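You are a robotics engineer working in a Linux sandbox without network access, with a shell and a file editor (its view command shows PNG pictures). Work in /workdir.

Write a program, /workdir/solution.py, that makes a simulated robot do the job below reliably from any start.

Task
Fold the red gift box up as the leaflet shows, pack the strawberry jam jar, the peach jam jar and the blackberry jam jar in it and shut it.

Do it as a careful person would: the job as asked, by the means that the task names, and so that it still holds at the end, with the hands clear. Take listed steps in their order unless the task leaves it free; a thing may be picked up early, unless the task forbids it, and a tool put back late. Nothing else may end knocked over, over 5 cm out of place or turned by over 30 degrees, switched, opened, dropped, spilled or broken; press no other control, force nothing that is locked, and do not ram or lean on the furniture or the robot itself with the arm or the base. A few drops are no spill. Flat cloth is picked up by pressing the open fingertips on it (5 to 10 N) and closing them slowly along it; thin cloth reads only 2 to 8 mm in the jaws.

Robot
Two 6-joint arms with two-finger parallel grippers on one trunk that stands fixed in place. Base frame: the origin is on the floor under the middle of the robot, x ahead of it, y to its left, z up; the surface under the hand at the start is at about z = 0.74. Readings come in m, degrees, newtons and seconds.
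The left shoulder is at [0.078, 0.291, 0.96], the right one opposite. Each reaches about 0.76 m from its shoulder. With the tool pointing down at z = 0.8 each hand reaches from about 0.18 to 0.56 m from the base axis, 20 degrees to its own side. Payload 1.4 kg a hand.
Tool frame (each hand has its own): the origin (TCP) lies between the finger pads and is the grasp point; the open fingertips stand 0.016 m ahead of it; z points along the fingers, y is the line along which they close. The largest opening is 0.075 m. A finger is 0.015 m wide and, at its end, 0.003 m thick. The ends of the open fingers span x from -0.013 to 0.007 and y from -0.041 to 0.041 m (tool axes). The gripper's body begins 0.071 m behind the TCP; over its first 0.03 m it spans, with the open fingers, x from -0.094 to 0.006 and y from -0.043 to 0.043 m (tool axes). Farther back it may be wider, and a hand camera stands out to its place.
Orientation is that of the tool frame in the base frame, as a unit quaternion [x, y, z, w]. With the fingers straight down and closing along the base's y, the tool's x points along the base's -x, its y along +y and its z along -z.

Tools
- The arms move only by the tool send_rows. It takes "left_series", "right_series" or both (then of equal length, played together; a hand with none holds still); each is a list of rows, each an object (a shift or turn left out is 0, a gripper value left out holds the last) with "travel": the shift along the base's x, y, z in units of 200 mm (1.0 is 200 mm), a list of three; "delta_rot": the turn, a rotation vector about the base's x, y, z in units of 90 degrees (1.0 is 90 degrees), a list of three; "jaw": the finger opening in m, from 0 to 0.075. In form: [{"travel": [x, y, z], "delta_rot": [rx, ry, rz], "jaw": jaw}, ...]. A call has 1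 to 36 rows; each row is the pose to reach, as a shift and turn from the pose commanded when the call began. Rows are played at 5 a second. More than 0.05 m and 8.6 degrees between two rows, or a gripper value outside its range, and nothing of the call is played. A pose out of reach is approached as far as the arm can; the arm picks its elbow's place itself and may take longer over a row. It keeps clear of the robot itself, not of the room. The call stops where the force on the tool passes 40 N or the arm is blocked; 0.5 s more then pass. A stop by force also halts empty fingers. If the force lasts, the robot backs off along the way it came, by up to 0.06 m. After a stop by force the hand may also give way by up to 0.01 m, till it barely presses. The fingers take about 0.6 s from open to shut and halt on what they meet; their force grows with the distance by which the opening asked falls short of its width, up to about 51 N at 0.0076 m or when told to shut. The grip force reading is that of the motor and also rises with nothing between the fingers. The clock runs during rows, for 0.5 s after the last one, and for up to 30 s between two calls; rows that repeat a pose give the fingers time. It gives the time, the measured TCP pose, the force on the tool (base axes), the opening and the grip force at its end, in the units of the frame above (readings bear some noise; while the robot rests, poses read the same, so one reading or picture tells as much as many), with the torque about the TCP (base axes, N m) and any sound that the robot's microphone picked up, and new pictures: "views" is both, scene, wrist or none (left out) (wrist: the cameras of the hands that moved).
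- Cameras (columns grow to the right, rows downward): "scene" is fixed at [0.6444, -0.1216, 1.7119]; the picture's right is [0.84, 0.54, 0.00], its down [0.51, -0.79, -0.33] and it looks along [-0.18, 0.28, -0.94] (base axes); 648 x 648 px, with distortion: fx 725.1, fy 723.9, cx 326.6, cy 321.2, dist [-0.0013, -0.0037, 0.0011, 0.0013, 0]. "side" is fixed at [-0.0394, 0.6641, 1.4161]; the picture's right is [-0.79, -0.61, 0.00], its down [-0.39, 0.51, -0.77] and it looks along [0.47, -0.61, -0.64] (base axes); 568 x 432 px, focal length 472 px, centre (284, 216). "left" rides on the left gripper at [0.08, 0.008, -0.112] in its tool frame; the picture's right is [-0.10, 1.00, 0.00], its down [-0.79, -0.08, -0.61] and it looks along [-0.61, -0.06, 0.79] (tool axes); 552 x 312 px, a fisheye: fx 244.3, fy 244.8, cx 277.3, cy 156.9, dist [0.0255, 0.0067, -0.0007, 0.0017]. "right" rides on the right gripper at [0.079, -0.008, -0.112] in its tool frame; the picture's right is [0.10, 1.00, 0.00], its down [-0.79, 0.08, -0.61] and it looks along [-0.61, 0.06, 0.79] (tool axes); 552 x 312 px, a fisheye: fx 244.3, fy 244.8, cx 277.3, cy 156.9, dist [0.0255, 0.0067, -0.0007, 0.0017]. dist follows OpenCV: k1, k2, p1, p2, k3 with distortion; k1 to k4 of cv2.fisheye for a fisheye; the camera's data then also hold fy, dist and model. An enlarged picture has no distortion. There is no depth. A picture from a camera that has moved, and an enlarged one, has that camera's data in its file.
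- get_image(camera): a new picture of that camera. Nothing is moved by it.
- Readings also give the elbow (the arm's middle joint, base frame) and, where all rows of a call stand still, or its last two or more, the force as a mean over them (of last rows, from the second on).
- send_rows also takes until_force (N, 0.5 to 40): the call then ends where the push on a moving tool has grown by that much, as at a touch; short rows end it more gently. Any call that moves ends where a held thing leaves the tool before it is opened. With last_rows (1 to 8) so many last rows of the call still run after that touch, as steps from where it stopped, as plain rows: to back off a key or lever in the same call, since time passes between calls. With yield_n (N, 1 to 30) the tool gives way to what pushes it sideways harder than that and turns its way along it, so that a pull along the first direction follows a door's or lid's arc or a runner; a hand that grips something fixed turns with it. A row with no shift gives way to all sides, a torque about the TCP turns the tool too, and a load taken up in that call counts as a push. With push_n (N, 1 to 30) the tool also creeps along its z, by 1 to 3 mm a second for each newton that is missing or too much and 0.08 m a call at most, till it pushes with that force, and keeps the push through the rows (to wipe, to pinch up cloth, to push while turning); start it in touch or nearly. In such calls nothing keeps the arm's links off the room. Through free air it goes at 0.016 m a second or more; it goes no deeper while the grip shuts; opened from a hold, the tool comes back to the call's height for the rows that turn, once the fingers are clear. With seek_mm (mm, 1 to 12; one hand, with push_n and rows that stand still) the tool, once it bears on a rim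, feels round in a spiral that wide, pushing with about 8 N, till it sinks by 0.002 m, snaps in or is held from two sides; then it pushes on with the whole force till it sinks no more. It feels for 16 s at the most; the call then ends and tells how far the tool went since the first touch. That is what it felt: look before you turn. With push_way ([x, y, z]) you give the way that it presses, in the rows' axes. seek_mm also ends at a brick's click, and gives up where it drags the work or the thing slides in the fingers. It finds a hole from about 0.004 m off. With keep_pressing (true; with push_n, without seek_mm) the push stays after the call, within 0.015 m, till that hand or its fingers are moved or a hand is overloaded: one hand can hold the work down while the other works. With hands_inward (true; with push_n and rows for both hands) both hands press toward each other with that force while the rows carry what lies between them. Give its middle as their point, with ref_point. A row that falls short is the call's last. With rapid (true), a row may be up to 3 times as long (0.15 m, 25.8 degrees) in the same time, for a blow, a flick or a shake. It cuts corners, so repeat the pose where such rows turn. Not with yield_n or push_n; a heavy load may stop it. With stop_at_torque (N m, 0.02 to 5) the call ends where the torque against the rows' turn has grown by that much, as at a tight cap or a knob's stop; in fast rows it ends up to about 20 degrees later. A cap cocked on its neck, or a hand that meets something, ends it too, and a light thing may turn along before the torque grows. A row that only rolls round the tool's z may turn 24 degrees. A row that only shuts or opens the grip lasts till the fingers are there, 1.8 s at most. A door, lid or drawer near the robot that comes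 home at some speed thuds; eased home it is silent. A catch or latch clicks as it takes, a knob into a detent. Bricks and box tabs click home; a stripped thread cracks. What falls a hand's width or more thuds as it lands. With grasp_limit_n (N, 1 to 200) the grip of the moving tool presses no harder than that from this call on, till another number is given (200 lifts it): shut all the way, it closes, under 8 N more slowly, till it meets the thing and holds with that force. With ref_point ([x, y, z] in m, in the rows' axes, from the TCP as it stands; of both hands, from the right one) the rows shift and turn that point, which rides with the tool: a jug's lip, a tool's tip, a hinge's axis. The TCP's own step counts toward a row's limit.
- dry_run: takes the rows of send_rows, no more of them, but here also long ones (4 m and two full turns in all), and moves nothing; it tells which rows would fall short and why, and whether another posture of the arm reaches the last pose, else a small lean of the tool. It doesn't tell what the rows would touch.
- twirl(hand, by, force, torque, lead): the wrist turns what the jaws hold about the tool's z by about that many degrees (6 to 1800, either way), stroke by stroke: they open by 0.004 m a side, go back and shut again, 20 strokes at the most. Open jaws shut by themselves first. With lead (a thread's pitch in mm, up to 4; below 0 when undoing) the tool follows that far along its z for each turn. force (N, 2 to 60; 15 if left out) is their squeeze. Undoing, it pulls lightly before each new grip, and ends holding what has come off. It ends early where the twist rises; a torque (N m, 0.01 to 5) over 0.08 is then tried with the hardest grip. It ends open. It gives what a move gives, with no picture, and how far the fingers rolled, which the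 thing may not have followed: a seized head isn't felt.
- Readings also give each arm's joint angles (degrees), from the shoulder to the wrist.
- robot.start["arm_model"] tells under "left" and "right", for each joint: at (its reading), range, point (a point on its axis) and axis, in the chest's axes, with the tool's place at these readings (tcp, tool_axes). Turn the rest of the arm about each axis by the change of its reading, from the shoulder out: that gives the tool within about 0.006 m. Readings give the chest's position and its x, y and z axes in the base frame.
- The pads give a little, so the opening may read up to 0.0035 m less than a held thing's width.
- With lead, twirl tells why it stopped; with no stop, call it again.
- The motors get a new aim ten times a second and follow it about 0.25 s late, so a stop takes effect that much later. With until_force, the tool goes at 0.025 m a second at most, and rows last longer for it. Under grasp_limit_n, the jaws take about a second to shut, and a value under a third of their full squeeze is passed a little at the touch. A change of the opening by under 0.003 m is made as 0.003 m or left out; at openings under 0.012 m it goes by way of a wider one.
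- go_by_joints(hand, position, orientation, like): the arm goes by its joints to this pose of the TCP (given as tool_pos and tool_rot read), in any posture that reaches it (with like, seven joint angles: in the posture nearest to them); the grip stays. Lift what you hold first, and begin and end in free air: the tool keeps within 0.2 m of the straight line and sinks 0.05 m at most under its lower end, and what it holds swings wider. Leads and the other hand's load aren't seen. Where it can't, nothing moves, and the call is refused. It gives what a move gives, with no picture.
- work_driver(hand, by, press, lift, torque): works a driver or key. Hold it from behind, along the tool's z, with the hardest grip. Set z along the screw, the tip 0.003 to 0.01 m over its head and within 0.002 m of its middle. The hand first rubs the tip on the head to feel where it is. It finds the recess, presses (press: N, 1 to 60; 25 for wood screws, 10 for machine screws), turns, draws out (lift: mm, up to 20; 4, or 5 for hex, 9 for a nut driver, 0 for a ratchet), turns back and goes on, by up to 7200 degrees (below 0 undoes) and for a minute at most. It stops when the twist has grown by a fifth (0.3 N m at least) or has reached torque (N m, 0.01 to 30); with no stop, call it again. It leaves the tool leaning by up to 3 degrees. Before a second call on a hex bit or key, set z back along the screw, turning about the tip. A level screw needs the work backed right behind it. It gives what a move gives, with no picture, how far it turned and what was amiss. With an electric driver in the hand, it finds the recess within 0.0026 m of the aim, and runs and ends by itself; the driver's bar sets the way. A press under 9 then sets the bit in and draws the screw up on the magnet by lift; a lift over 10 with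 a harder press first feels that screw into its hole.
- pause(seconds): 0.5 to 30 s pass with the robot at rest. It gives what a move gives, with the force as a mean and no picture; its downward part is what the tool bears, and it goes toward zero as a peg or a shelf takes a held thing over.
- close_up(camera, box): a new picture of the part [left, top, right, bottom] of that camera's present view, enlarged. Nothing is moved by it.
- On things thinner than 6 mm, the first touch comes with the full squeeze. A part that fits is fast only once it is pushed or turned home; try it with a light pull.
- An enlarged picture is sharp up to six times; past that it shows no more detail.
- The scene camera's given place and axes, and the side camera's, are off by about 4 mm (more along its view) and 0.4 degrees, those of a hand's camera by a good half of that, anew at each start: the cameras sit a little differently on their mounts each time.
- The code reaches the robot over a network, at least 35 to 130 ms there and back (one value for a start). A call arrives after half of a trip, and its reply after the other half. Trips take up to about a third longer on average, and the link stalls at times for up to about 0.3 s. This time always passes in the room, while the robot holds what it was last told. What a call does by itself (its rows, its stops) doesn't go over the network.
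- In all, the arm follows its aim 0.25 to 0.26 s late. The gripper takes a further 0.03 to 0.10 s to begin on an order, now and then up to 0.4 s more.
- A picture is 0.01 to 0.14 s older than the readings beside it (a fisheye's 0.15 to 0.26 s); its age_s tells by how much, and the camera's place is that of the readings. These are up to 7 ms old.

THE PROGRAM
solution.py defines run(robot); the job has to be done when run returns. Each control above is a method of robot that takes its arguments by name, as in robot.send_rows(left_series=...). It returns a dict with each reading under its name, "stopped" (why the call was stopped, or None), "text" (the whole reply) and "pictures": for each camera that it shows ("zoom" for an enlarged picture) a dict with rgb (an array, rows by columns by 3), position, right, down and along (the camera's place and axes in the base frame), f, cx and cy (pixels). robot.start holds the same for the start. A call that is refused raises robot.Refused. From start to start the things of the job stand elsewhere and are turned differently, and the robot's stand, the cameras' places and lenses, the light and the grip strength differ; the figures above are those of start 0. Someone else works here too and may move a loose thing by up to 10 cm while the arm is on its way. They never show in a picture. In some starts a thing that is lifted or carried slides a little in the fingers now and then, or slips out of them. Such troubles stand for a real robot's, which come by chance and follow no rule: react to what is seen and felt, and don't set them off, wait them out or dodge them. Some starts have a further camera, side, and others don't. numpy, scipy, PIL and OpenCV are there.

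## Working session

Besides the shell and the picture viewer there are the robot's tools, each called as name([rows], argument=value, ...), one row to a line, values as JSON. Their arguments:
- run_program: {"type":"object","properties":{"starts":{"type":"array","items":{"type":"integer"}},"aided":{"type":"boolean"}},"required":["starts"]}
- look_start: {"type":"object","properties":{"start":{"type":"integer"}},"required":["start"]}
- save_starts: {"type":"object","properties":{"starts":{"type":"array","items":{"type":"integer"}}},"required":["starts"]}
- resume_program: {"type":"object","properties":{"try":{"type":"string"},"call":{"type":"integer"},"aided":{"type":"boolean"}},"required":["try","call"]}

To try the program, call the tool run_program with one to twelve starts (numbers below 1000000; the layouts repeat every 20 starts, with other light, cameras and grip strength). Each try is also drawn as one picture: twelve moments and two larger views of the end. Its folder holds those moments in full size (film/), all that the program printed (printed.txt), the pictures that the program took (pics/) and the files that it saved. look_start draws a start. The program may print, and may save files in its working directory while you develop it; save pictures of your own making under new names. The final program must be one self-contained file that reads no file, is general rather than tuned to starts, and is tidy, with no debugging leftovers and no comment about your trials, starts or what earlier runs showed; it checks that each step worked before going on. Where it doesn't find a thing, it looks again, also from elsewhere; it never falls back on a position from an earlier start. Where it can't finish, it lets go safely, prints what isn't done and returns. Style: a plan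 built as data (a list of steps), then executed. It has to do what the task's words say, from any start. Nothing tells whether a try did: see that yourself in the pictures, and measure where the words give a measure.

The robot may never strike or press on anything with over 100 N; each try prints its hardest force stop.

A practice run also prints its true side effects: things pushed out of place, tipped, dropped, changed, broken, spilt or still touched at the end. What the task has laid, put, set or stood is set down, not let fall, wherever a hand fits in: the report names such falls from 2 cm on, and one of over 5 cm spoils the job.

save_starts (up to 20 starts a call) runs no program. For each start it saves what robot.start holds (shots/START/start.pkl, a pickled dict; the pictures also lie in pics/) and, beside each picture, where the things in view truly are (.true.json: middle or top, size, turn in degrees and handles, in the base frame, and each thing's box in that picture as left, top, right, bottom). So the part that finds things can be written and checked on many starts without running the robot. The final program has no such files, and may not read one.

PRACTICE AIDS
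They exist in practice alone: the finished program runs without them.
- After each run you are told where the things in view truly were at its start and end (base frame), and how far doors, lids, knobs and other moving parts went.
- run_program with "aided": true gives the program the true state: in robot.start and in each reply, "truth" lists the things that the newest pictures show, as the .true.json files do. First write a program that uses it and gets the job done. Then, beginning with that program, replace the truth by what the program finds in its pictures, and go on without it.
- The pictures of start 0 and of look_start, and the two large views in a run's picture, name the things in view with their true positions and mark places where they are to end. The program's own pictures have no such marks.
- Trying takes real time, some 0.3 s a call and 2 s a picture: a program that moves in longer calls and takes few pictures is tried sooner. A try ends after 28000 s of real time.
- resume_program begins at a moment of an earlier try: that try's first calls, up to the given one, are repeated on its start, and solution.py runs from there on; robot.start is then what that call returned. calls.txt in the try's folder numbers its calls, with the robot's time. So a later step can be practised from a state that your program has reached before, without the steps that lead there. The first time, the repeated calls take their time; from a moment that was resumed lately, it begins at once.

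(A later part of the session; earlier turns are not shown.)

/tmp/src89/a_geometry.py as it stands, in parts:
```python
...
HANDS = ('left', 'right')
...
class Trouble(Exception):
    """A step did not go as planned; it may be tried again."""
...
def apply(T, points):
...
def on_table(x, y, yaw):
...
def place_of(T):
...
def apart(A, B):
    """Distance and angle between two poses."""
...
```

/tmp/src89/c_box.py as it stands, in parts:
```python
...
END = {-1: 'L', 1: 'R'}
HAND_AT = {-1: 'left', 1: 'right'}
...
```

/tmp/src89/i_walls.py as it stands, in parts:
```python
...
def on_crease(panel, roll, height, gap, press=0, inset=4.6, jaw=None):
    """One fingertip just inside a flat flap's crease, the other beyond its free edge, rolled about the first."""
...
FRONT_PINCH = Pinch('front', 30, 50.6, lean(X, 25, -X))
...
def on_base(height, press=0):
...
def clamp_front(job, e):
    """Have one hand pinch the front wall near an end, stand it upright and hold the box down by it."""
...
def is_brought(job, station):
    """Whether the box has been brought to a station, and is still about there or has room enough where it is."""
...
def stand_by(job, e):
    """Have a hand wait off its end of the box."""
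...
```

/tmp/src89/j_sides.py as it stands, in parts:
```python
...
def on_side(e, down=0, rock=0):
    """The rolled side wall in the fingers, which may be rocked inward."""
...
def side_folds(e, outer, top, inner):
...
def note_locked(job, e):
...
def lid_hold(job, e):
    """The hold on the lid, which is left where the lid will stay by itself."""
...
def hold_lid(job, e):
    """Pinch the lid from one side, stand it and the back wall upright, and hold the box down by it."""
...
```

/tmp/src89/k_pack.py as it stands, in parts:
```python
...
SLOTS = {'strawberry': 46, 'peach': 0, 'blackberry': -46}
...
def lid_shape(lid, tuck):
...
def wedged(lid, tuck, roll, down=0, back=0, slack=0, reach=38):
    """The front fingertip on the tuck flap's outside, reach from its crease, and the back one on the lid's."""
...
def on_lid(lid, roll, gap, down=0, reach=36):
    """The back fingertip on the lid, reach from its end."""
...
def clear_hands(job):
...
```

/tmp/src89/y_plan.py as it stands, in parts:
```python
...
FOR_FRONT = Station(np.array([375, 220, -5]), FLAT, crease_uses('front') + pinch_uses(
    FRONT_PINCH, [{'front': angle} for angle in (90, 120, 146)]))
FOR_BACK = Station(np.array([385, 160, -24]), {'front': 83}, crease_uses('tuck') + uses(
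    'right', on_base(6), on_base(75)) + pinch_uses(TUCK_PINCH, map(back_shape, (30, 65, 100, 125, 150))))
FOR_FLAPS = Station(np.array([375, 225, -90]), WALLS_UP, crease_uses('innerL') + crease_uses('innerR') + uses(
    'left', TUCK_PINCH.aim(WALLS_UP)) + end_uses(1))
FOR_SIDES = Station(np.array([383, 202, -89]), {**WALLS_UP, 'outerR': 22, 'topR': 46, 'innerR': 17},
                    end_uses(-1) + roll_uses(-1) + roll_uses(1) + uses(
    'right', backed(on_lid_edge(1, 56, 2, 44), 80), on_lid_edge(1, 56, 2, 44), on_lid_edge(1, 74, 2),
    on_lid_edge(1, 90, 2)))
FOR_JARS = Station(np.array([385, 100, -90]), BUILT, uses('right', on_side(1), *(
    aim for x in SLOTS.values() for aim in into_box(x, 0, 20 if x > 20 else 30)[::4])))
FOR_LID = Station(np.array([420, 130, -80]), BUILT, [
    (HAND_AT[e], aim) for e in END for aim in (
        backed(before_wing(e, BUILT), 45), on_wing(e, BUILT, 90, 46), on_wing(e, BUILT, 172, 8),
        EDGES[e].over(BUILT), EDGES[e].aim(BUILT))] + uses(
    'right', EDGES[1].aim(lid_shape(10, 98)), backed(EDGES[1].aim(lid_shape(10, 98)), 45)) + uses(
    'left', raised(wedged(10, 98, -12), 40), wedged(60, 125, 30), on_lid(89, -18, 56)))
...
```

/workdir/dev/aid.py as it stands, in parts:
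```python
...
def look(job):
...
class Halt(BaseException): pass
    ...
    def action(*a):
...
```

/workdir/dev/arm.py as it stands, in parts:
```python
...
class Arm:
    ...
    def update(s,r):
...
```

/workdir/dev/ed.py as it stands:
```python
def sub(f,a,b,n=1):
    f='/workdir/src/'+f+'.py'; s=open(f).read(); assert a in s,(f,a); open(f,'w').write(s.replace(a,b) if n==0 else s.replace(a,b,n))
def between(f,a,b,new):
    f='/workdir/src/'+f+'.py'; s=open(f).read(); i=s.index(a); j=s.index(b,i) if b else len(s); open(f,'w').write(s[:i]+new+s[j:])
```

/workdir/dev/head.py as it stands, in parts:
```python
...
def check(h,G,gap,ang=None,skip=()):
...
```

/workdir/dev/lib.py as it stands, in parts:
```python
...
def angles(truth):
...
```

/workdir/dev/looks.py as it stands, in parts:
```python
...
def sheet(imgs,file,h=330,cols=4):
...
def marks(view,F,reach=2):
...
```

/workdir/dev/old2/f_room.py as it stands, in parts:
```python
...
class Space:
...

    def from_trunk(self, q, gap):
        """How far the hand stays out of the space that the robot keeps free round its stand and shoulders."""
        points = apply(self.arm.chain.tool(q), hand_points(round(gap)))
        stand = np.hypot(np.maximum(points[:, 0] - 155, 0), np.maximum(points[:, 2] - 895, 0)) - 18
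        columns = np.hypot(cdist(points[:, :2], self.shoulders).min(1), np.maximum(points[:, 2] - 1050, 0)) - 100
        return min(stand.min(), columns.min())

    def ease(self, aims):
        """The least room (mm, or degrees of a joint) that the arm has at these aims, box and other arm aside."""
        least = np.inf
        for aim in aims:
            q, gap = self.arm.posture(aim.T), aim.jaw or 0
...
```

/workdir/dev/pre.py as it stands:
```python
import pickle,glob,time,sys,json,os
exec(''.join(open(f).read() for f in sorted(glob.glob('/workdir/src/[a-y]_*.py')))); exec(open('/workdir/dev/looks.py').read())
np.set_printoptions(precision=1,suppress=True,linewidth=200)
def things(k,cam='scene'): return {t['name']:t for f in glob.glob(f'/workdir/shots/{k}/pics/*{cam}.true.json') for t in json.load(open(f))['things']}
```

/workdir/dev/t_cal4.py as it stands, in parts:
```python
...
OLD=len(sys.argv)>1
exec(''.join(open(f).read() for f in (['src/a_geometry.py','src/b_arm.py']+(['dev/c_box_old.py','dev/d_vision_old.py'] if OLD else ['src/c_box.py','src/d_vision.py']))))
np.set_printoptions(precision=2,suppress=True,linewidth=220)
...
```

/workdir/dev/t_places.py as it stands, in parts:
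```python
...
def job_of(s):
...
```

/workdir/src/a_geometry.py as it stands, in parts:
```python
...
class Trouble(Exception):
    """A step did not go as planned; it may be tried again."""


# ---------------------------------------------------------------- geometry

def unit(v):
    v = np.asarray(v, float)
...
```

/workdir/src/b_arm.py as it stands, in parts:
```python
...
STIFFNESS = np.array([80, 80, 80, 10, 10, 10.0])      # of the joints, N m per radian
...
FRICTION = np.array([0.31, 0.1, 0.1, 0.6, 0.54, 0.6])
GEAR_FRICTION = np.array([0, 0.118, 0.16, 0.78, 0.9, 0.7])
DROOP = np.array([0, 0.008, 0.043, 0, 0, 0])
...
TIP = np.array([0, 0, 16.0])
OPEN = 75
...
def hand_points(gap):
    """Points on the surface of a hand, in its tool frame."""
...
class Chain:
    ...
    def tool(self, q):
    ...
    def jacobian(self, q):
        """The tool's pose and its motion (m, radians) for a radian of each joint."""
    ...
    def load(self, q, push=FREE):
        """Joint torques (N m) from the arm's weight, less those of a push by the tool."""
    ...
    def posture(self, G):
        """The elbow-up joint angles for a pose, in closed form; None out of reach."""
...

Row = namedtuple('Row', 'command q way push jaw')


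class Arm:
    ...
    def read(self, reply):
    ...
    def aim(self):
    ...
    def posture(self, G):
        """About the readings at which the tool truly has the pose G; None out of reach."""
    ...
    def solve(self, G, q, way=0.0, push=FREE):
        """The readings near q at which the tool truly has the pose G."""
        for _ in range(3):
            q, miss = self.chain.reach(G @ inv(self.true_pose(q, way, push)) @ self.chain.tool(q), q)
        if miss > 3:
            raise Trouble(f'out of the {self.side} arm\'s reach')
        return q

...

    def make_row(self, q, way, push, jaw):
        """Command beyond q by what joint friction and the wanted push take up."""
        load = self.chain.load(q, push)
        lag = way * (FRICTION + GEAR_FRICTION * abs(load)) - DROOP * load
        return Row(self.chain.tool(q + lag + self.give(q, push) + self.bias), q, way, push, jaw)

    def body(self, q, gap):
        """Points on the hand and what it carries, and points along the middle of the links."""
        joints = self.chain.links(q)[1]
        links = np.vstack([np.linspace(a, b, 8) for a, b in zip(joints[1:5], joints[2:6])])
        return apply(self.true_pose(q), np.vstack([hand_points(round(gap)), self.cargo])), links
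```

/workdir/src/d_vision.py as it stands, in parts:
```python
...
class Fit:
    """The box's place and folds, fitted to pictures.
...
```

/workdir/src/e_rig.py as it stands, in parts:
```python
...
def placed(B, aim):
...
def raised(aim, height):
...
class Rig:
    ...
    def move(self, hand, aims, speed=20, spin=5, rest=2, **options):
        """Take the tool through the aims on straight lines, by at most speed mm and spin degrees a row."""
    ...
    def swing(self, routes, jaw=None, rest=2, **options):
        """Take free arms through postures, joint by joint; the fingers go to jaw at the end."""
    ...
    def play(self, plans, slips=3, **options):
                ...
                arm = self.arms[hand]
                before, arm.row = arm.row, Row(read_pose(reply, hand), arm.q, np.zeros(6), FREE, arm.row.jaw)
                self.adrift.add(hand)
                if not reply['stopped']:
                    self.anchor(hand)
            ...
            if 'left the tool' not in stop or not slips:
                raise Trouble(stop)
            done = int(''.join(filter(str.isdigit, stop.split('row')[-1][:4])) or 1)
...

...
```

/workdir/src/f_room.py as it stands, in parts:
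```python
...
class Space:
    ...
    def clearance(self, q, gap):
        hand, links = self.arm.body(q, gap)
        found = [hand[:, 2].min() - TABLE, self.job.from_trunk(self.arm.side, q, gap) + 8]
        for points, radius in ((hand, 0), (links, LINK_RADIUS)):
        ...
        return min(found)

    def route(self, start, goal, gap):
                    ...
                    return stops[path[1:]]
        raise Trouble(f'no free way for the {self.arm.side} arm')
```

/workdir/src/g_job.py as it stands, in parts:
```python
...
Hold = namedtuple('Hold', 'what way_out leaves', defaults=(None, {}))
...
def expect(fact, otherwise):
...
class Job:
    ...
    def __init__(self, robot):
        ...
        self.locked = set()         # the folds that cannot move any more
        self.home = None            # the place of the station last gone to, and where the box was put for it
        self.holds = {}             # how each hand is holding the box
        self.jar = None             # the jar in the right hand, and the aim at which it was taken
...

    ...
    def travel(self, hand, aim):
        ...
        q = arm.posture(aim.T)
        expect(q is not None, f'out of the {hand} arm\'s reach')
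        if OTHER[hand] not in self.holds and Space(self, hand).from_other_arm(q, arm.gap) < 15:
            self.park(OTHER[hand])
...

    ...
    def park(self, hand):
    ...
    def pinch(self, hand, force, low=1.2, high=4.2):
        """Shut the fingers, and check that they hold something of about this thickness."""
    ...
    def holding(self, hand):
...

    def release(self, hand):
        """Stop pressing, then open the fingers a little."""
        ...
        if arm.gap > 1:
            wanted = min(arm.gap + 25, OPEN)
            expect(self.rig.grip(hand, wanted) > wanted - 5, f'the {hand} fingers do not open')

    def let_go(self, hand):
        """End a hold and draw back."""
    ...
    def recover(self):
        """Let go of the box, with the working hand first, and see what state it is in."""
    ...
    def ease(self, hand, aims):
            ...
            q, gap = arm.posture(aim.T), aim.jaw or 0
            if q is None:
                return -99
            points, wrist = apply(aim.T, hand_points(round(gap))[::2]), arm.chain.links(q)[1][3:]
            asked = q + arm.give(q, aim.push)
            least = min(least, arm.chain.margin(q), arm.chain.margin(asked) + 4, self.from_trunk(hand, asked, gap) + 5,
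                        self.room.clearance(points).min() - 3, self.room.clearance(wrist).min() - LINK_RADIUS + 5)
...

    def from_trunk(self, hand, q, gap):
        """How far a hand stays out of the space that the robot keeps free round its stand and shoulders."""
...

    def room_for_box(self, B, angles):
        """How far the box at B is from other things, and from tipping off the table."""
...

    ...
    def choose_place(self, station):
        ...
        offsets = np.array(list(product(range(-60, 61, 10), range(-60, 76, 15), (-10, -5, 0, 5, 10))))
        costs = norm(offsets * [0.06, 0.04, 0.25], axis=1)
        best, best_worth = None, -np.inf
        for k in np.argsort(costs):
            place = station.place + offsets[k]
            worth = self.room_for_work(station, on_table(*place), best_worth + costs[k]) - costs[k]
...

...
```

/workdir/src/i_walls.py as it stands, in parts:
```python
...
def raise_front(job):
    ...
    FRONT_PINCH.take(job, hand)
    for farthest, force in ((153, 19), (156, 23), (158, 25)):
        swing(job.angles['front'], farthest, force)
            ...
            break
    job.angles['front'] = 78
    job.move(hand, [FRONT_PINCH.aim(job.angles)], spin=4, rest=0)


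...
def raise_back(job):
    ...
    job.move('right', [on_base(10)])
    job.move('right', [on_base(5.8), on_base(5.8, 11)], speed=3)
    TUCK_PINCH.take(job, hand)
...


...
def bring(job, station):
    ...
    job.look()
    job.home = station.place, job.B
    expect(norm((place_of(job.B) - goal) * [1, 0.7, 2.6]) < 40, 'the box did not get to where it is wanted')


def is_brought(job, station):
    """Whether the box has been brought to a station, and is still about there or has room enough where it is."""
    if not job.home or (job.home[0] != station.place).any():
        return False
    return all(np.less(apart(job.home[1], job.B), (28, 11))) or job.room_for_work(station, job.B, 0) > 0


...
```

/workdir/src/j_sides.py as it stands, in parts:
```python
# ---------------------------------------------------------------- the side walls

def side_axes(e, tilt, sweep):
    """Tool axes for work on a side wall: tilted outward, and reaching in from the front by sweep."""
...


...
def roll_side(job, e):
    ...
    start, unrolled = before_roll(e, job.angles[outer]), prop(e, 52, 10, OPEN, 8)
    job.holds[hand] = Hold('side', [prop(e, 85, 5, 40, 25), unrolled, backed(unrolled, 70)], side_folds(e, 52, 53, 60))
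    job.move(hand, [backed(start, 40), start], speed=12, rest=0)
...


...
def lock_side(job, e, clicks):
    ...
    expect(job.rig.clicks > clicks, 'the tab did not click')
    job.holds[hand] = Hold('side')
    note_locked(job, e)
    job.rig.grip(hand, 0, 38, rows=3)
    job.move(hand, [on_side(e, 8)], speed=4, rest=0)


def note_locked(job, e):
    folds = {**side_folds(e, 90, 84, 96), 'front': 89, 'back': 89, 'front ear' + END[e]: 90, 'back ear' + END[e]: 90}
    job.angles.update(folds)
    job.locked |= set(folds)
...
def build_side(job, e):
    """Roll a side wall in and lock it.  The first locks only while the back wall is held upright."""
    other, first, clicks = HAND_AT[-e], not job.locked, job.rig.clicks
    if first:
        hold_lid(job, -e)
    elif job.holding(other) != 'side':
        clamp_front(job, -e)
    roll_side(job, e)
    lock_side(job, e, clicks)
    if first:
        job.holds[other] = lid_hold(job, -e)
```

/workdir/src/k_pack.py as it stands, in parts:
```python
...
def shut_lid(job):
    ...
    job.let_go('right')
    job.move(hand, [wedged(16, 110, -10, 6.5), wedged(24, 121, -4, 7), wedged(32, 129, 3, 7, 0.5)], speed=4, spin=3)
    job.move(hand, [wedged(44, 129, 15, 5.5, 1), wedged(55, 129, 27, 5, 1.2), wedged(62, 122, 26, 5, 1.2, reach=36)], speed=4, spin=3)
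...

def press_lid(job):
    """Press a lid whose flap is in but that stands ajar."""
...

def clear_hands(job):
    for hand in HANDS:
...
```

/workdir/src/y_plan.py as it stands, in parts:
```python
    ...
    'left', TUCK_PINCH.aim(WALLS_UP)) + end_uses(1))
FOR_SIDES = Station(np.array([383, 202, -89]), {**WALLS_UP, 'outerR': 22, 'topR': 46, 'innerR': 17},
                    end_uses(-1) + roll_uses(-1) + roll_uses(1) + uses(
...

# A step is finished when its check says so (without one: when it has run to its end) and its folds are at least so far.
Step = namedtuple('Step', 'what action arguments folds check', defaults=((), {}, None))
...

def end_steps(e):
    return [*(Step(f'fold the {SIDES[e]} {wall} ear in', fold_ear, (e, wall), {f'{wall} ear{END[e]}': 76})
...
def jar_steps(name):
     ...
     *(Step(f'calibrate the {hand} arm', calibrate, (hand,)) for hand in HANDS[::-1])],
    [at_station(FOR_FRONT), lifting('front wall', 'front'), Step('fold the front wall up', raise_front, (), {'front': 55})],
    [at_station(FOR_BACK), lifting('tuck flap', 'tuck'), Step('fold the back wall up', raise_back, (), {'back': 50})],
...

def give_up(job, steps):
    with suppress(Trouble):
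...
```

```bash
cd /workdir; for s in 38 24; do awk '/^## 8/{f=1} f' runs/089_start$s/log.txt | cut -c1-170; done; for s in 21 23 25 29 32 34 35 39; do awk '/^## 8/{f=1} /^## 9/{f=0} f' runs/089_start$s/log.txt | grep "shut_lid l\|press_home\|LOOK" | tail -8 | grep -o " e([-0-9,]*) g[0-9.]*\( S[0-9]*\)\?\|LOOK.*" | tr -d '\n'; echo; done
```

```text
## 8 tuck the lid in [416. 160. -81.]
688 1168s shut_lid/bend_tuck r(58,5,140) e(0,-3,-1) g2.0 lid=13 tuck=95 wingL=91
689 1171s approach/travel l(-5,30,177) e(2,-1,1) g64.4 back=91
695 1176s views_all_round/travel l(-151,-63,253) e(-0,-1,-1) g64.4
699 1182s views_all_round/travel l(-404,-123,223) e(1,-1,-1) g64.4
   LOOK 702 [-0.6  0.2  0.1] 0.60 calls 13
703 1188s approach/travel l(-8,32,175) e(0,2,-1) g64.4
   LOOK 705 [-0.2 -0.1 -0. ] 0.61 calls 2
706 1191s action/shut_lid l(4,24,141) e(-1,0,-1) g64.4
707 1193s action/shut_lid l(4,15,137) e(-1,3,0) g42.9 tuck=96
708 1195s shut_lid/let_go r(102,5,149) e(0,2,4) g14.5 lid=15 tuck=95 box 1,4,0,0,0 straw(50,0,38)t0 peach(3,-0,38)t0
709 1198s action/shut_lid l(3,6,106) e(-1,7,1) g36.8 innerL=71 lid=25 tuck=132 box 1,4,0,0,0
710 1202s action/shut_lid l(5,6,95) e(0,23,17) g41.2 r(5,-1,1) tuck=134 straw(51,-1,38)t0 peach(3,-2,38)t0 black(-44,-0,38)t0
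711 1205s action/shut_lid l(7,8,88) e(2,40,13) g55.1 r(9,-0,1) innerL=66 lid=15 tuck=107 box -0,-3,1,0,0 straw(51,0,38)t0 peach(3,0,38)t0 black(-45,1,38)t0
712 1208s action/shut_lid l(5,29,89) e(1,45,20) g43.5 S48 r(11,0,-1) innerR=105 lid=-9 tuck=123 box 1,-4,1,1,0
713 1211s shut_lid/press_home l(5,20,82) e(1,38,19) g43.5 S47 r(10,1,-1) lid=10 box 1,-4,1,0,0
714 1215s stand_by/let_go l(5,24,147) e(-5,1,-8) g43.2 S47 topR=74 back=88 lid=-8 box -5,-45,1,54,7 straw(49,-2,92)t7 peach(3,-2,92)t7 black(-45,-1,92)t7
715 1218s stand_by/travel l(29,37,147) e(-2,2,-4) g43.2 S46 box -205,-36,52,63,16 straw(54,2,86)t16 peach(8,1,98)t16 black(-38,2,112)t16
721 1222s views_all_round/travel l(53,22,249) e(4,-0,-5) g43.2 S46 topR=75 lid=-9 box -172,-112,46,172,34 straw(63,-4,172)t34 peach(29,-7,194)t34 black(-6,-5,216)t34
725 1228s views_all_round/travel l(53,19,221) e(4,0,-3) g43.2 S45 box -356,-143,136,144,34 straw(62,-5,144)t34 peach(28,-7,166)t34 black(-6,-7,188)t34
729 1236s views_all_round/travel r(-581,-542,253) e(0,0,-1) g14.5 box -356,-143,136,143,34
733 1243s views_all_round/travel r(-837,-600,222) e(-3,-2,-2) g14.5 box -356,-143,136,143,34 straw(62,-5,142)t34 black(-7,-6,186)t34
   LOOK 736 [-231.1 -149.3 -100. ] 0.00 tuck:124-35 lid:-9+99 innerL:66+28 calls 21
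TROUBLE the box is not in sight shut_lid/press_home/look/look/expect
739 1247s let_go/release r(-837,-601,222) e(-2,-2,-2) g39.4 tuck=124 box -356,-143,136,142,34
745 1253s views_all_round/travel l(52,22,248) e(4,1,-6) g42.9 S45 box -172,-111,45,172,34 straw(62,-4,172)t34 peach(28,-7,194)t34 black(-6,-6,216)t34
749 1259s views_all_round/travel l(52,21,219) e(4,0,-5) g42.9 S43 box -355,-142,135,142,34 straw(62,-4,142)t34 peach(28,-7,164)t34 black(-7,-6,186)t34
753 1266s views_all_round/travel r(-574,-552,255) e(-0,1,1) g39.4 box -355,-142,135,142,34
757 1273s views_all_round/travel r(-827,-614,225) e(-2,-2,0) g39.4 box -355,-142,135,141,34
   LOOK 760 [-82.6 -80.5 -99.8] 0.12 tuck:125-36 lid:-9+101 innerL:66+28 calls 21
MARK  761 1275.1
## 9 take the hands away [415. 159. -81.]
MARK  762 1276.2
FINISHED
## 8 tuck the lid in [424. 157. -80.]
503 920s shut_lid/bend_tuck r(57,2,139) e(-0,-5,-2) g1.9 lid=13 tuck=94 black(-45,4,38)t0
504 923s approach/travel l(-6,32,176) e(2,1,-0) g64.3 back=91
507 926s action/shut_lid l(4,22,139) e(-0,1,-1) g64.3
508 928s action/shut_lid l(4,13,136) e(-0,4,2) g43.8 tuck=95 black(-45,5,38)t0
509 930s shut_lid/let_go r(102,2,148) e(-0,2,2) g14.4 lid=14 box 0,5,1,0,0 straw(48,-0,38)t0 peach(0,2,38)t0
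510 933s action/shut_lid l(4,-1,103) e(-1,0,-2) g36.8 lid=33 tuck=127 box 0,5,1,0,0
511 936s action/shut_lid l(4,-16,80) e(-0,4,2) g39.0 lid=57 tuck=125 box 0,5,1,0,0
512 939s action/shut_lid l(4,-28,71) e(-2,5,-5) g54.4 lid=81 tuck=98 box -2,-1,1,0,0 straw(48,-1,38)t0 peach(-1,2,38)t0 black(-45,4,38)t0
513 942s action/shut_lid l(4,-18,68) e(-3,-1,-2) g27.8 lid=92 tuck=88 box -2,-2,1,0,0
514 945s shut_lid/press_home l(5,-19,62) e(-2,0,-2) g28.2 box -2,-2,1,0,0
515 949s stand_by/let_go l(7,-17,154) e(1,3,0) g28.2 box -2,-2,1,0,0
516 952s stand_by/travel l(-213,17,150) e(-1,1,-0) g28.2 box -2,-2,1,0,0
MARK  519 953.3
## 9 take the hands away [421. 159. -79.]
520 957s park/travel l(-411,-111,223) e(0,-1,-1) g28.2
522 968s park/travel r(646,-327,225) e(-0,-0,1) g14.4
MARK  523 968.9
FINISHED
 e(1,1,-2) g64.8 e(-1,4,-1) g42.9 e(-1,-1,-4) g36.3 e(-1,-1,-4) g36.3 e(-1,3,1) g40.0 e(-3,6,-4) g56.2 e(-3,1,-2) g28.1 e(-3,1,-2) g28.1
 e(-0,-0,-1) g67.2 e(-1,3,-0) g44.2 e(-1,-5,-1) g36.7 e(-1,-5,-1) g36.7 e(-0,0,-1) g39.8 e(-5,1,-7) g57.4 e(-5,-3,-2) g28.0 e(-4,-3,-2) g28.0
 e(0,1,-1) g64.8 e(-1,5,0) g44.2 e(-0,-5,-0) g36.5 e(-0,-5,-0) g36.5 e(-0,-2,-1) g40.3 e(-4,4,-6) g54.7 e(-4,-0,-3) g27.6 e(-3,0,-2) g27.6
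 e(-2,1,-1) g64.8 e(-2,4,1) g43.4 e(-2,-1,-2) g35.3 e(-2,2,-0) g40.9 e(-2,11,-3) g54.8 e(-2,4,-2) g27.8 e(-2,5,-1) g28.1
 e(-1,1,-1) g64.7 e(-2,3,-0) g43.3 e(-2,-2,-2) g36.1 e(-2,-2,-2) g36.1 e(-2,2,0) g39.6 e(-2,9,-2) g57.4 e(-2,3,-3) g27.7 e(-1,3,-2) g27.7
 e(-2,1,-1) g67.1 e(-2,4,1) g44.3 e(-2,-2,-2) g36.7 e(-1,2,1) g39.0 e(-5,2,-5) g55.8 e(-5,-3,-2) g27.5 e(-4,-3,-2) g27.7
 e(-2,1,-1) g67.0 e(-0,5,1) g44.2 e(-1,-3,-0) g35.8 e(-0,0,2) g39.6 e(-3,3,-6) g54.4 e(-3,-2,-2) g27.8 e(-2,-2,-2) g28.1LOOK 514 [-0.5 -0.5 -0.2] 0.85 lid:92-7 calls 2
 e(-3,3,-0) g43.7 e(-2,-6,1) g36.4 e(-2,-6,1) g36.4 e(-1,-3,-3) g40.0 e(-2,5,-5) g56.7 e(-2,-2,-1) g27.8 e(-1,-2,-1) g28.1LOOK 539 [ 0.2  0.2 -0.4] 0.92 lid:92+10 calls 2
```

```bash
cd /workdir; cat > /tmp/t.py <<'E'
exec(open('/workdir/dev/pre.py').read())
ims=[]
for s in (21,23,24,25,29,32,34,35,39):
    f=sorted(glob.glob(f'runs/089_start{s}/look*.pkl'))[-1]; d=load(f); F=Fit(d['V'],*d['guess'])
    print(s,d['name'],'share %.2f'%F.share,*['%s %.0f (%.0f) +-%.1f'%(k,F.angles[k],d['ang'][k],F.doubts[k]) for k in ('lid','tuck','back','front')])
    if s in (32,35,39,24): ims+=[marks(v,F) for v in d['V']]
sheet(ims,'/tmp/m.png',h=300,cols=4)
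E
python3 /tmp/t.py
```

```text
21 089s21:520 share 0.92 lid 95 (92) +-0.5 tuck 89 (88) +-10.0 back 92 (91) +-0.2 front 91 (89) +-0.2
23 089s23:515 share 0.96 lid 93 (92) +-1.6 tuck 89 (88) +-10.0 back 91 (91) +-0.5 front 91 (89) +-0.1
24 089s24:518 share 0.85 lid 98 (92) +-2.9 tuck 82 (88) +-1.6 back 93 (91) +-0.1 front 89 (89) +-0.2
25 089s25:534 share 0.97 lid 94 (92) +-0.5 tuck 89 (88) +-10.0 back 92 (91) +-0.2 front 90 (89) +-0.3
29 089s29:540 share 0.88 lid 93 (92) +-0.7 tuck 89 (88) +-10.0 back 92 (91) +-0.8 front 91 (89) +-0.1
32 089s32:583 share 0.86 lid 89 (92) +-9.3 tuck 89 (87) +-10.0 back 92 (91) +-0.2 front 70 (70) +-0.2
34 089s34:555 share 0.77 lid 93 (92) +-0.5 tuck 89 (88) +-10.0 back 92 (91) +-0.7 front 89 (89) +-0.3
35 089s35:514 share 0.93 lid 84 (92) +-0.3 tuck 114 (88) +-9.9 back 93 (91) +-0.1 front 89 (89) +-0.1
39 089s39:539 share 0.93 lid 101 (92) +-0.5 tuck 89 (88) +-10.0 back 93 (91) +-0.1 front 89 (89) +-0.1
```

View /tmp/m.png

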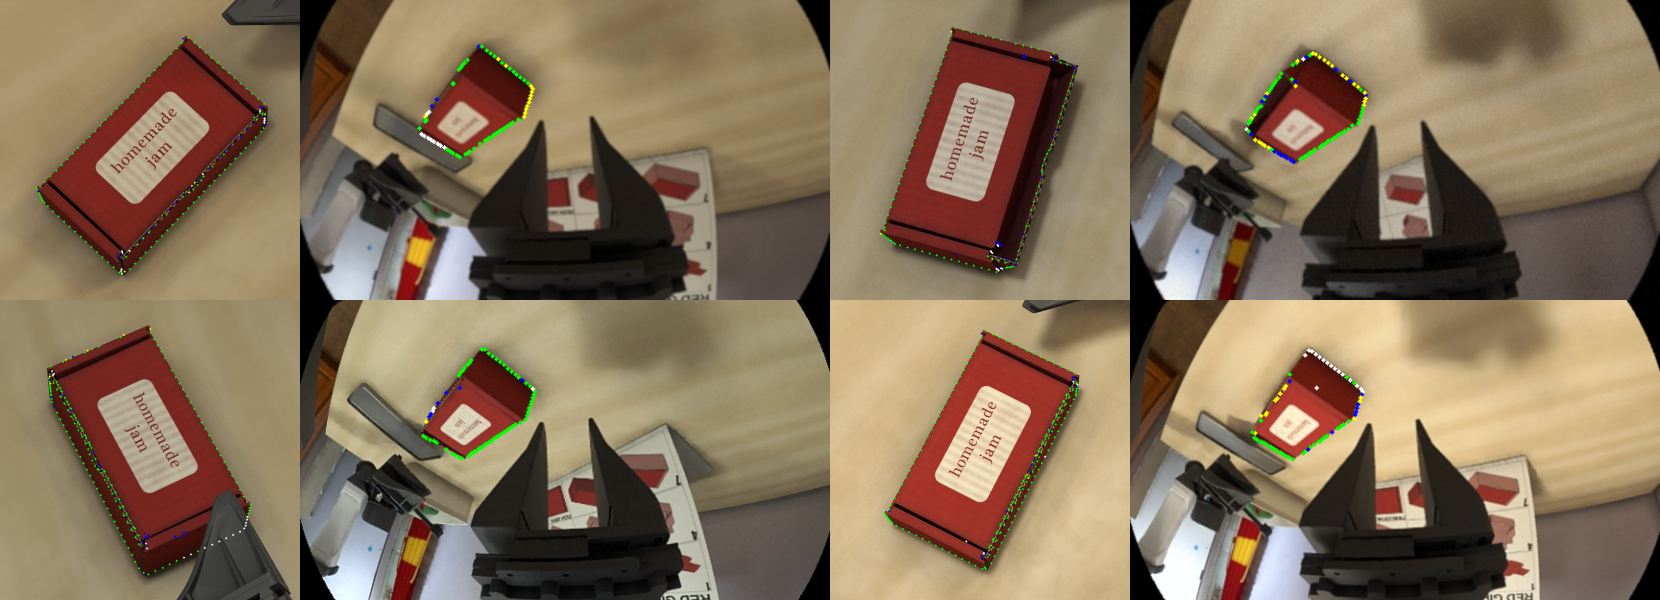

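```bash
cd /workdir; for s in 21 23 24 25 26 28 29 32 34 35 38 39; do awk -v s=$s '/^##/{if(f)print o; f=0} /^## [123] lift/{f=1;o=s" "$5$6" "; next} f&&/lift_flap/{n=split($0,a," "); t=""; for(i=4;i<=n;i++){ if(a[i]~/^(front|tuck|inner|lid|back)/&&a[i]~/=/){sub(/.*=/,"",a[i]); t=t"/"a[i]} if(a[i]~/^g/)t=t a[i]; } o=o" "t} f&&/UNFIN/{o=o" FAIL"}' runs/089_start$s/log.txt | sed 's/\.[0-9]//g' | cut -c1-170; done
```

```text
21 frontwall  g67 g67 g67 g57 g57 g57/2 g57/7 g54/13 g54/20 g54/29 g54/41 g54/56 g21/26 g21 g75 g75
21 tuckflap  g61 g61 g61 g50 g50 g50/3 g50/8 g50/13 g48/20 g48/30 g48/42 g47/57 g0/27 g0 g74 g74
21 rightside  g71 g71 g59/72 g57 g57/3 g57/7 g54/13 g54/19 g54/29 g54/41 g54/56 g40/26 g75 g75
21 leftside  g72 g72 g71 g56 g56 g56/3 g54/8 g54/13 g54/20 g53/29 g53/41 g53/56 g37/26 g74 g75
23 frontwall  g67 g67 g54 g54 g54/2 g54/7 g54/12 g54/20 g54/30 g54/42 g54/56 g25/26 g25 g75 g75
23 tuckflap  g61 g61 g61 g61 g61 g52 g52 g52/2 g52/7 g48/13 g47/20 g47/30 g47/41 g47/56 g28/26 g74 g74
23 rightside  g71 g71 g58 g54 g54/2 g54/7 g54/13 g54/19 g54/29 g54/41 g54/56 g37/26 g74 g74
23 leftside  g74 g74 g74 g59/72 g56 g56/3 g56/7 g54/13 g54/19 g54/29 g54/41 g53/56 g37/26 g74 g74
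24 frontwall  g67 g67 g54 g49 g48/3 g48/7 g48/13 g35/0 g16 g0 g74 g74 FAIL
24 frontwall  g67 g67 g55 g54 g54/2 g54/7 g54/12 g54/20 g54/30 g54/41 g54/56 g23/26 g23 g74 g74
24 tuckflap  g61 g61 g61 g52 g52 g52/3 g52/7 g51/14 g49/20 g48/29 g48/41 g47/56 g19/26 g19 g74 g74
24 rightside  g72 g71 g58 g56 g56/3 g56/8 g56/12 g54/19 g54/29 g53/40 g53/56 g36/26 g74 g74
24 leftside  g74 g74 g58/72 g54 g54/3 g54/8 g54/13 g54/20 g54/29 g54/42 g53/56 g36/26 g74 g74
25 frontwall  g67 g67 g52 g50 g50/2 g50/7 g50/13 g50/20 g50/30 g50/42 g50/57 g37/26 g74 g74
25 tuckflap  g61 g61 g61 g53 g53 g53/3 g51/8 g50/14 g50/20 g31/6 g0 g74 g74 FAIL
25 tuckflap  g61 g61 g51 g51 g51/9 g50/14 g49/19 g48/26 g48/36 g48/49 g47/63 g16/31 g16 g74 g74
25 rightside  g71 g71 g58 g56 g56/3 g56/7 g56/12 g56/19 g54/29 g54/41 g53/56 g39/26 g74 g74
25 leftside  g72 g71 g57/72 g57 g57/3 g56/7 g56/13 g54/20 g53/29 g53/41 g53/56 g36/26 g74 g74
26 frontwall  g67 g67 g54 g54 g54/2 g54/6 g54/13 g54/20 g54/30 g54/41 g54/56 g24/26 g24 g74 g74
26 tuckflap  g61 g61 g61 g55 g55 g54/3 g54/8 g54/14 g34/0 g0 g74 g74 FAIL
26 tuckflap  g62 g61 g52 g52 g52/3 g52/8 g49/14 g49/20 g48/31 g48/42 g48/57 g10/27 g10 g74 g74
26 rightside  g72 g72 g72 g72 g72 g59 g57/1 g57/3 g57/7 g57/13 g56/20 g54/30 g53/41 g53/57 g31/26 g74 g74
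26 leftside  g72 g72 g71 g58 g57 g57/3 g57/7 g57/13 g55/20 g55/30 g54/42 g54/57 g41/26 g74 g74
28 frontwall  g68 g68 g54 g52 g52/2 g52/7 g52/13 g52/20 g52/30 g52/42 g52/57 g38/26 g74 g74
28 tuckflap  g61 g61 g61 g54 g52 g52/3 g52/8 g51/14 g35/2 g6 g0 g74 g74 FAIL
28 tuckflap  g61 g61 g51 g51 g51/4 g51/10 g48/14 g48/21 g48/31 g48/43 g47/58 g8/27 g8 g74 g74
28 rightside  g72 g72 g72 g72 g71 g57/72 g57 g57/2 g57/7 g52/12 g52/18 g52/28 g52/39 g52/55 g33/25 g74 g74
28 leftside  g71 g71 g71  FAIL
28 leftside  g71 g71 g71  FAIL
28 leftside  g71 g71 g71  FAIL
28 leftside  g74 g74 g74  FAIL
29 frontwall  g68 g67 g54 g54 g54/3 g54/7 g54/13 g54/20 g54/30 g54/42 g54/57 g21/27 g21 g74 g74
29 tuckflap  g61 g61 g61 g61 g51 g51 g51/2 g46/8 g46/13 g46/20 g46/29 g46/41 g46/56 g26/26 g74 g74
29 rightside  g72 g71 g58/73 g53 g53/3 g53/8 g53/13 g53/19 g53/30 g53/41 g53/57 g39/26 g74 g74
29 leftside  g71 g71 g71 g59 g59 g59/2 g56/8 g54/14 g54/20 g54/29 g54/41 g54/56 g40/26 g75 g75
32 frontwall  g67 g67 g55 g54 g54/2 g54/7 g54/13 g54/20 g54/30 g54/42 g53/56 g33/26 g33 g75 g75
32 tuckflap  g61 g61 g61 g61 g50 g50 g50/2 g50/7 g50/13 g47/20 g47/29 g47/41 g47/56 g30/26 g74 g74
32 rightside  g71 g71 g59/72 g56 g56/3 g54/8 g54/13 g54/19 g54/29 g54/41 g54/56 g37/26 g74 g74
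32 leftside  g74 g74 g57 g57 g57/3 g54/8 g54/13 g54/19 g54/28 g54/41 g54/56 g37/26 g74 g74
34 frontwall  g68 g67 g57 g54 g54/2 g54/7 g54/13 g54/19 g54/29 g54/41 g54/56 g30/26 g30 g75 g75
34 tuckflap  g61 g61 g61 g61 g52 g52 g52/2 g49/8 g49/13 g48/20 g48/30 g48/42 g48/56 g10/26 g10 g75 g75
34 rightside  g72 g72 g72 g60/72 g60 g60/2 g60/6 g58/12 g56/19 g53/29 g53/38 g53/55 g40/25 g75 g75
34 leftside  g72 g71 g54 g54 g54/3 g54/7 g51/13 g51/19 g51/28 g51/41 g51/56 g38/26 g74 g74
35 frontwall  g68 g67 g55 g54 g54/2 g54/7 g54/13 g54/20 g54/30 g54/42 g54/57 g31/26 g31 g75 g75
35 tuckflap  g61 g61 g61 g61 g61 g52 g52 g52/3 g49/9 g49/14 g49/21 g48/31 g48/43 g48/58 g4/27 g4 g74 g74
35 rightside  g71 g71 g71 g71 g59/72 g59 g59/3 g58/7 g56/13 g56/20 g53/30 g53/40 g53/56 g36/26 g74 g74
35 leftside  g71 g71 g71 g57/5 g54/20 g52/3 g52/8 g52/13 g52/20 g52/30 g52/42 g52/57 g35/26 g75 g75
38 frontwall  g68 g68 g53 g53 g53/2 g53/7 g52/13 g52/20 g52/29 g52/41 g52/56 g34/26 g74 g74
38 tuckflap  g61 g61 g61 g50 g50 g50/3 g50/8 g49/14 g49/20 g49/30 g48/43 g47/57 g18/27 g18 g74 g74
38 rightside  g71 g71 g59/72 g57 g57/2 g57/7 g57/12 g56/19 g56/29 g54/42 g54/56 g38/26 g75 g75
38 leftside  g71 g71 g71 g71 g71 g60 g58 g58/2 g58/7 g58/12 g53/18 g53/28 g53/41 g53/56 g28/26 g75 g75
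39 frontwall  g68 g68 g58 g58 g58/2 g58/8 g44/0 g22 g0 g74 g74 FAIL
39 frontwall  g67 g67 g55 g55 g55/2 g55/7 g55/13 g55/20 g54/31 g54/42 g54/57 g27/26 g27 g74 g74
39 tuckflap  g61 g61 g61 g50 g50 g50/2 g49/7 g49/13 g48/20 g48/30 g48/42 g47/57 g12/27 g12 g74 g74
39 rightside  g71 g71 g60 g58 g58/2 g55/8 g54/13 g54/20 g54/30 g53/41 g53/56 g36/26/72 g74 g74
39 leftside  g72 g71 g51 g51 g51/3 g49/8 g49/13 g49/20 g49/30 g49/42 g49/57 g29/27 g74 g74
```

```bash
cd /workdir; grep -B6 -A14 "blocked" runs/089_start34/log.txt | cut -c1-200 | head -40; cat > /tmp/t2.py <<'E'
__name__="x"; exec(open("/workdir/dev/t_places.py").read())
job=job_of(34)
def g(h,st,aim):
    a=job.arms[h]; aim=placed(on_table(*st.place),aim); q=a.posture(aim.T); T,J=a.chain.jacobian(q); return round(apart(T,a.chain.tool(q+np.degrees(J.T@aim.push/STIFFNESS)))[0])
print(g('right',FOR_BACK,on_base(5.8,11)),g('left',FOR_FRONT,FRONT_PINCH.aim({'front':153},19)),g('left',FOR_FRONT,FRONT_PINCH.aim({'front':156},23)),g('left',FOR_SIDES,on_side(-1,15)),g('left',FOR_FLAPS,on_crease('innerL',25,4,55,15)),g('left',FOR_FRONT,on_crease('front',55,4,55,15)))
E
python3 /tmp/t2.py
```

```text
178 306s action/lift_flap l(5,213,37) e(-4,3,7) g75.0 box -1,2,-0,1,0
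179 309s action/lift_flap l(12,242,104) e(4,5,4) g75.0
MARK  182 310.1
## 2 fold the back wall up [397. 164. -24.]
184 323s approach/travel r(80,5,64) e(-0,-2,-11) g0.0
187 325s action/raise_back r(80,9,10) e(1,1,0) g0.0 front=73
   !! {'stopped': 'stopped in row 9 (right hand): the arm was blocked (hand on something outside); the commanded pose is now the measured one', 'stopped in row 9 (right hand)': 'the arm was blocked (h
188 328s action/raise_back r(80,8,4) e(0,0,0) g0.0 front=68
TROUBLE stopped in row 9 (right hand): the arm was blocked (hand on something outside); the commanded pose is now the measured one raise_back/move/move/play/play
191 331s recover/let_go r(81,-63,92) e(1,-3,-3) g0.0
UNFINISHED {'front': 69, 'tuck': 25}
MARK  194 332.6
## 2 fold the back wall up [397. 164. -24.]
196 335s approach/travel r(81,8,75) e(0,0,-1) g0.0
199 338s action/raise_back r(80,6,8) e(0,-2,-2) g0.0
200 340s action/raise_back r(80,8,7) e(1,-0,1) g0.0
202 345s approach/travel l(-13,255,54) e(0,3,-3) g20.0
205 348s raise_back/take l(-6,246,32) e(-0,1,2) g20.0
206 349s raise_back/take l(17,226,14) e(-2,1,0) g20.0
207 351s raise_back/take l(18,223,19) e(-1,3,-3) g12.0
208 352s take/pinch l(19,219,22) e(-0,1,-0) g2.2 S33 tuck=38
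209 360s action/raise_back l(19,-6,173) e(1,4,2) g2.3 S33 frontearR=-16 back=101 lid=7 tuck=9
210 364s park/let_go r(78,-61,95) e(0,-0,1) g0.0
90 69 84 75 62 51
```

```bash
cd /workdir; python3 - <<'E'
exec(open('dev/ed.py').read())
# cramped
sub('a_geometry','''    """A step did not go as planned; it may be tried again."""
''','''    """A step did not go as planned; it may be tried again."""


class Cramped(Trouble):
    """An arm cannot get to where it is wanted."""
''')
sub('b_arm',"raise Trouble(f'out of the {self.side} arm\\'s reach')","raise Cramped(f'out of the {self.side} arm\\'s reach')")
sub('f_room',"raise Trouble(f'no free way","raise Cramped(f'no free way")
sub('e_rig',"                raise Trouble(stop)","                raise (Trouble if reply['stopped'] else Cramped)(stop)")
sub('g_job','''        expect(q is not None, f'out of the {hand} arm\\'s reach')
''','''        if q is None:
            raise Cramped(f'out of the {hand} arm\\'s reach')
''')
# from_trunk to the chain
between('g_job',"    def from_trunk(self","    def room_for_box","")
sub('g_job',"self.from_trunk(hand, asked, gap) + 5","arm.chain.from_trunk(asked, gap) + 5")
sub('f_room',"self.job.from_trunk(self.arm.side, q, gap) + 8","self.arm.chain.from_trunk(q, gap) + 8")
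sub('b_arm','''

Row = namedtuple(''','''
    def from_trunk(self, q, gap):
        """How far the hand stays out of the space that the robot keeps free round its stand and shoulders."""
        points = apply(self.tool(q), hand_points(round(gap)))
        shoulders = self.points[0, :2] * [[1, 1], [1, -1]]
        stand = np.hypot(np.maximum(points[:, 0] - 155, 0), np.maximum(points[:, 2] - 895, 0)) - 18
        columns = np.hypot(cdist(points[:, :2], shoulders).min(1), np.maximum(points[:, 2] - 1050, 0)) - 100
        return min(stand.min(), columns.min())


Row = namedtuple(''')
between('b_arm',"    def make_row(self","    def body(self",'''    def make_row(self, q, way, push, jaw):
        """Command beyond q by what joint friction and the wanted push take up, as far as the robot allows."""
        load, give = self.chain.load(q, push), self.give(q, push)
        asked = q + way * (FRICTION + GEAR_FRICTION * abs(load)) - DROOP * load + self.bias
        while norm(give) > 1 and self.chain.from_trunk(asked + give, jaw) < 2:
            give *= 0.93
        return Row(self.chain.tool(np.clip(asked + give, *self.chain.limits.T)), q, way, push, jaw)

''')
sub('g_job','''        self.holds = {} ''','''        self.shunned = []           # places at which an arm turned out to have too little room
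        self.holds = {} ''')
sub('g_job','''        costs = norm(offsets * [0.06, 0.04, 0.25], axis=1)
''','''        costs = norm(offsets * [0.06, 0.04, 0.25], axis=1)
        for place in self.shunned:
            costs += 8 * (norm((station.place + offsets - place) * [1, 1, 2.6], axis=1) < 25)
''')
# front wall
between('i_walls',"    for farthest, force in ((153","    job.angles['front'] = 78",'''    for farthest, force in ((156, 23), (157, 24), (158, 25)):
        swing(job.angles['front'], farthest, force)
        swing(140, 91, 4)
        job.release(hand)
        job.angles['front'] = 86
        job.look()
        job.move(hand, [FRONT_PINCH.aim(job.angles, jaw=12)], speed=8)
        job.pinch(hand, 30)
        if job.angles['front'] > 85:
            break
''')
sub('i_walls',"on_base(5.8, 11)","on_base(5.8, 9)")
# side walls
between('j_sides',"    job.holds[hand] = Hold('side')\n    note_locked","def note_locked",'''    job.holds[hand] = Hold('side')
    note_locked(job, e)
    job.release(hand, 7)
    job.move(hand, [on_side(e)._replace(jaw=None)], speed=8)
    job.pinch(hand, 22, 6, 14)
    job.move(hand, [on_side(e, 8)], speed=4, rest=0)


''')
sub('g_job','''    def release(self, hand):''','''    def release(self, hand, by=25):''')
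sub('g_job',"min(arm.gap + 25, OPEN)","min(arm.gap + by, OPEN)")
sub('j_sides',"side_folds(e, 52, 53, 60))","side_folds(e, *UNROLLED))")
sub('j_sides','''def side_axes(''','''UNROLLED = 52, 53, 60       # how the outer wall, its top and the inner wall stand when the tab has not caught


def side_axes(''')
sub('j_sides','''# ---------------------------------------------------------------- the side walls

UN''','''# ---------------------------------------------------------------- the side walls

UN''')
sub('j_sides','''    """Roll a side wall in and lock it.  The first locks only while the back wall is held upright."""
    other, first, clicks = HAND_AT[-e], not job.locked, job.rig.clicks
    if first:
        hold_lid(job, -e)
    elif job.holding(other) != 'side':
        clamp_front(job, -e)
''','''    """Roll a side wall in and lock it.  The first locks only with the front wall upright and the back wall held so."""
    other, first, clicks = HAND_AT[-e], not job.locked, job.rig.clicks
    if job.angles['front'] < 84 if first else job.holding(other) != 'side':
        clamp_front(job, -e)
    if first:
        hold_lid(job, -e)
''')
sub('j_sides','''        job.holds[other] = lid_hold(job, -e)
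''','''        job.holds[other] = lid_hold(job, -e)


def check_sides(job):
    """See that the side walls stay in with no hand on them."""
    for e in END:
        job.let_go(HAND_AT[e])
        job.seen.update(side_folds(e, *UNROLLED))
    job.locked.clear()
    job.look()
    standing = [e for e in END if job.angles['outer' + END[e]] > 76]
    for e in standing:
        note_locked(job, e)
    expect(len(standing) == 2, 'a side wall has come open again')
''')
# lid
between('k_pack',"    job.move(hand, [wedged(16, 110","def press_lid",'''    job.angles.update(lid_shape(25, 70))
    for aims in ([wedged(16, 110, -10, 6.5), wedged(24, 121, -4, 7), wedged(32, 129, 3, 7, 0.5)],
                 [wedged(44, 129, 15, 5.5, 1), wedged(55, 129, 27, 5, 1.2), wedged(62, 122, 26, 5, 1.2, reach=36)],
                 [on_lid(70, 12, 50, 5), on_lid(78, 0, 56, 7)],
                 [on_lid(89, -8, 56, 10), on_lid(89, -18, 56, 8)]):
        job.move(hand, aims, speed=4, spin=3)
        expect(norm(apply(job.tool(hand), TIP) - apply(aims[-1].T, TIP)) < 18, 'something is in the way of the lid')
    job.move(hand, [on_lid(89, -18, 28, 8)], speed=4, rest=0)
    press_home(job)


def press_home(job):
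    """Press on the lid's front edge, lift the hand, and see from the box's end whether the lid stays shut."""
    hand = 'left'
    job.holds[hand] = Hold('nothing')
    job.move(hand, [on_lid(90, 0, 28, 8), on_lid(90, 3, 28, 14)], speed=4, rest=4)
    expect(job.arms[hand].gap < 32, 'the lid is caught between the fingers')
    job.holds[hand] = Hold('nothing', [on_lid(90, 0, 28), raised(on_lid(90, 0, 28), 90)], lid_shape(90, 89))
    job.seen.update(lid=55, tuck=50)
    stand_by(job, -1)
    job.look()


''')
between('k_pack',"def clear_hands(job):","",'''def finish(job):
    """Take the hands away, and see that the box stands shut."""
    for hand in HANDS:
        job.let_go(hand)
    for hand in HANDS:
        job.park(hand)
    job.look()
''')
between('y_plan',"# A step is finished","def end_steps",'''# A step is done with the box at its station.  It is finished when its check says so (without one: when it has
# run to its end) and its folds are at least so far.
Step = namedtuple('Step', 'what action arguments folds check station', defaults=((), {}, None, None))
SIDES = {-1: 'left', 1: 'right'}


def at_station(station, *steps):
    return [step._replace(station=station) for step in steps]


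def lifting(what, panel):
    return Step(f'lift the {what} off the table', lift_flap, (panel,), check=is_lifted)


''')
between('y_plan',"    [at_station(FOR_FRONT), lifting","def give_up",'''    at_station(FOR_FRONT, lifting('front wall', 'front'), Step('fold the front wall up', raise_front, (), {'front': 55})),
    at_station(FOR_BACK, lifting('tuck flap', 'tuck'), Step('fold the back wall up', raise_back, (), {'back': 50})),
    at_station(FOR_FLAPS, *(lifting(f'{SIDES[e]} side flap', 'inner' + END[e]) for e in (1, -1)), *end_steps(1)),
    at_station(FOR_SIDES, *end_steps(-1)),
    at_station(FOR_SIDES, *(Step(f'roll the {SIDES[e]} side wall in and lock it', build_side, (e,), check=is_locked)
                            for e in END)) + at_station(FOR_JARS, Step('see that the side walls hold', check_sides)),
    at_station(FOR_JARS, *(step for name in SLOTS for step in jar_steps(name))),
    at_station(FOR_LID, *(Step(f'fold the {SIDES[e]} lid wing', fold_wing, (e,), {'wing' + END[e]: 84}) for e in (1, -1))),
    [Step('tuck the lid in', shut_lid, check=is_tucked, station=FOR_LID),
     Step('press the lid home', press_lid, check=is_shut), Step('take the hands away and check the box', finish)],
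]
TRIES = 5


def is_finished(job, step):
    ran = step.check(job, *step.arguments) if step.check else step.what in job.done
    return ran and all(job.angles.get(name, 0) >= least for name, least in step.folds.items())


def perform(job, step):
    job.done.discard(step.what)
    try:
        step.action(job, *step.arguments)
        if step.folds and job.working not in job.holds:
            job.look()
        job.done.add(step.what)
    except (Trouble, job.robot.Refused) as trouble:
        print(f'Could not {step.what}: {trouble}.')
        job.recover()
        if isinstance(trouble, Cramped) and step.station:
            job.shunned.append(place_of(job.B))
            job.home = None


def work_through(job, stage):
    """Do the first unfinished step of a stage until none is left; gives the steps that could not be done."""
    tries, job.shunned = Counter(), []
    while left := [k for k, step in enumerate(stage) if not is_finished(job, step)]:
        step = stage[left[0]]
        if not is_brought(job, step.station):
            step = Step('move the box to where the hands can work on it', bring, (step.station,))
        tries[left[0], step.what] += 1
        if tries[left[0], step.what] > TRIES:
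            break
        job.so_far_so_good = lambda: (all(is_finished(job, earlier) for earlier in stage[:left[0]])
                                      and is_brought(job, step.station))
        perform(job, step)
    return [stage[k] for k in left]


''')
sub('i_walls','''    """Whether the box has been brought to a station, and is still about there or has room enough where it is."""
    if not job.home or (job.home[0] != station.place).any():
        return False
''','''    """Whether the box has been brought to a station, and is still about there or has room enough where it is."""
    if not station or not job.home or job.home[0] is not station:
        return not station
''')
sub('i_walls',"job.home = station.place, job.B","job.home = station, job.B")
sub('g_job',"# the place of the station last gone to, and","# the station last gone to, and")
sub('y_plan',"[383, 202, -89]","[388, 202, -89]")
E
grep -n "from_trunk\|clear_hands\|job.home" src/* dev/dry3.py dev/aid.py
```

```text
src/b_arm.py:141:    def from_trunk(self, q, gap):
src/b_arm.py:215:        while norm(give) > 1 and self.chain.from_trunk(asked + give, jaw) < 2:
src/f_room.py:66:        found = [hand[:, 2].min() - TABLE, self.arm.chain.from_trunk(q, gap) + 8]
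src/g_job.py:230:            least = min(least, arm.chain.margin(q), arm.chain.margin(asked) + 4, arm.chain.from_trunk(asked, gap) + 5,
src/i_walls.py:152:    goal, job.home = job.choose_place(station), None
src/i_walls.py:165:    job.home = station, job.B
src/i_walls.py:171:    if not station or not job.home or job.home[0] is not station:
src/i_walls.py:173:    return all(np.less(apart(job.home[1], job.B), (28, 11))) or job.room_for_work(station, job.B, 0) > 0
src/y_plan.py:112:            job.home = None
dev/dry3.py:29:            H,Lk=arm.body(row.q,max(row.jaw,40*('jar' in name))); d=dict(joint=arm.chain.margin(row.q),trunk=job.from_trunk(h,row.q,row.jaw),room=min(job.room.clearance(H).min(),job.room.clearance(Lk).min()-42),arms=min(t.query(P)[0].min()-a-b for t,a in zip([o[0] for o in sp.obstacles],(0,42)) for P,b in ((H,0),(Lk,42)))-20)
```

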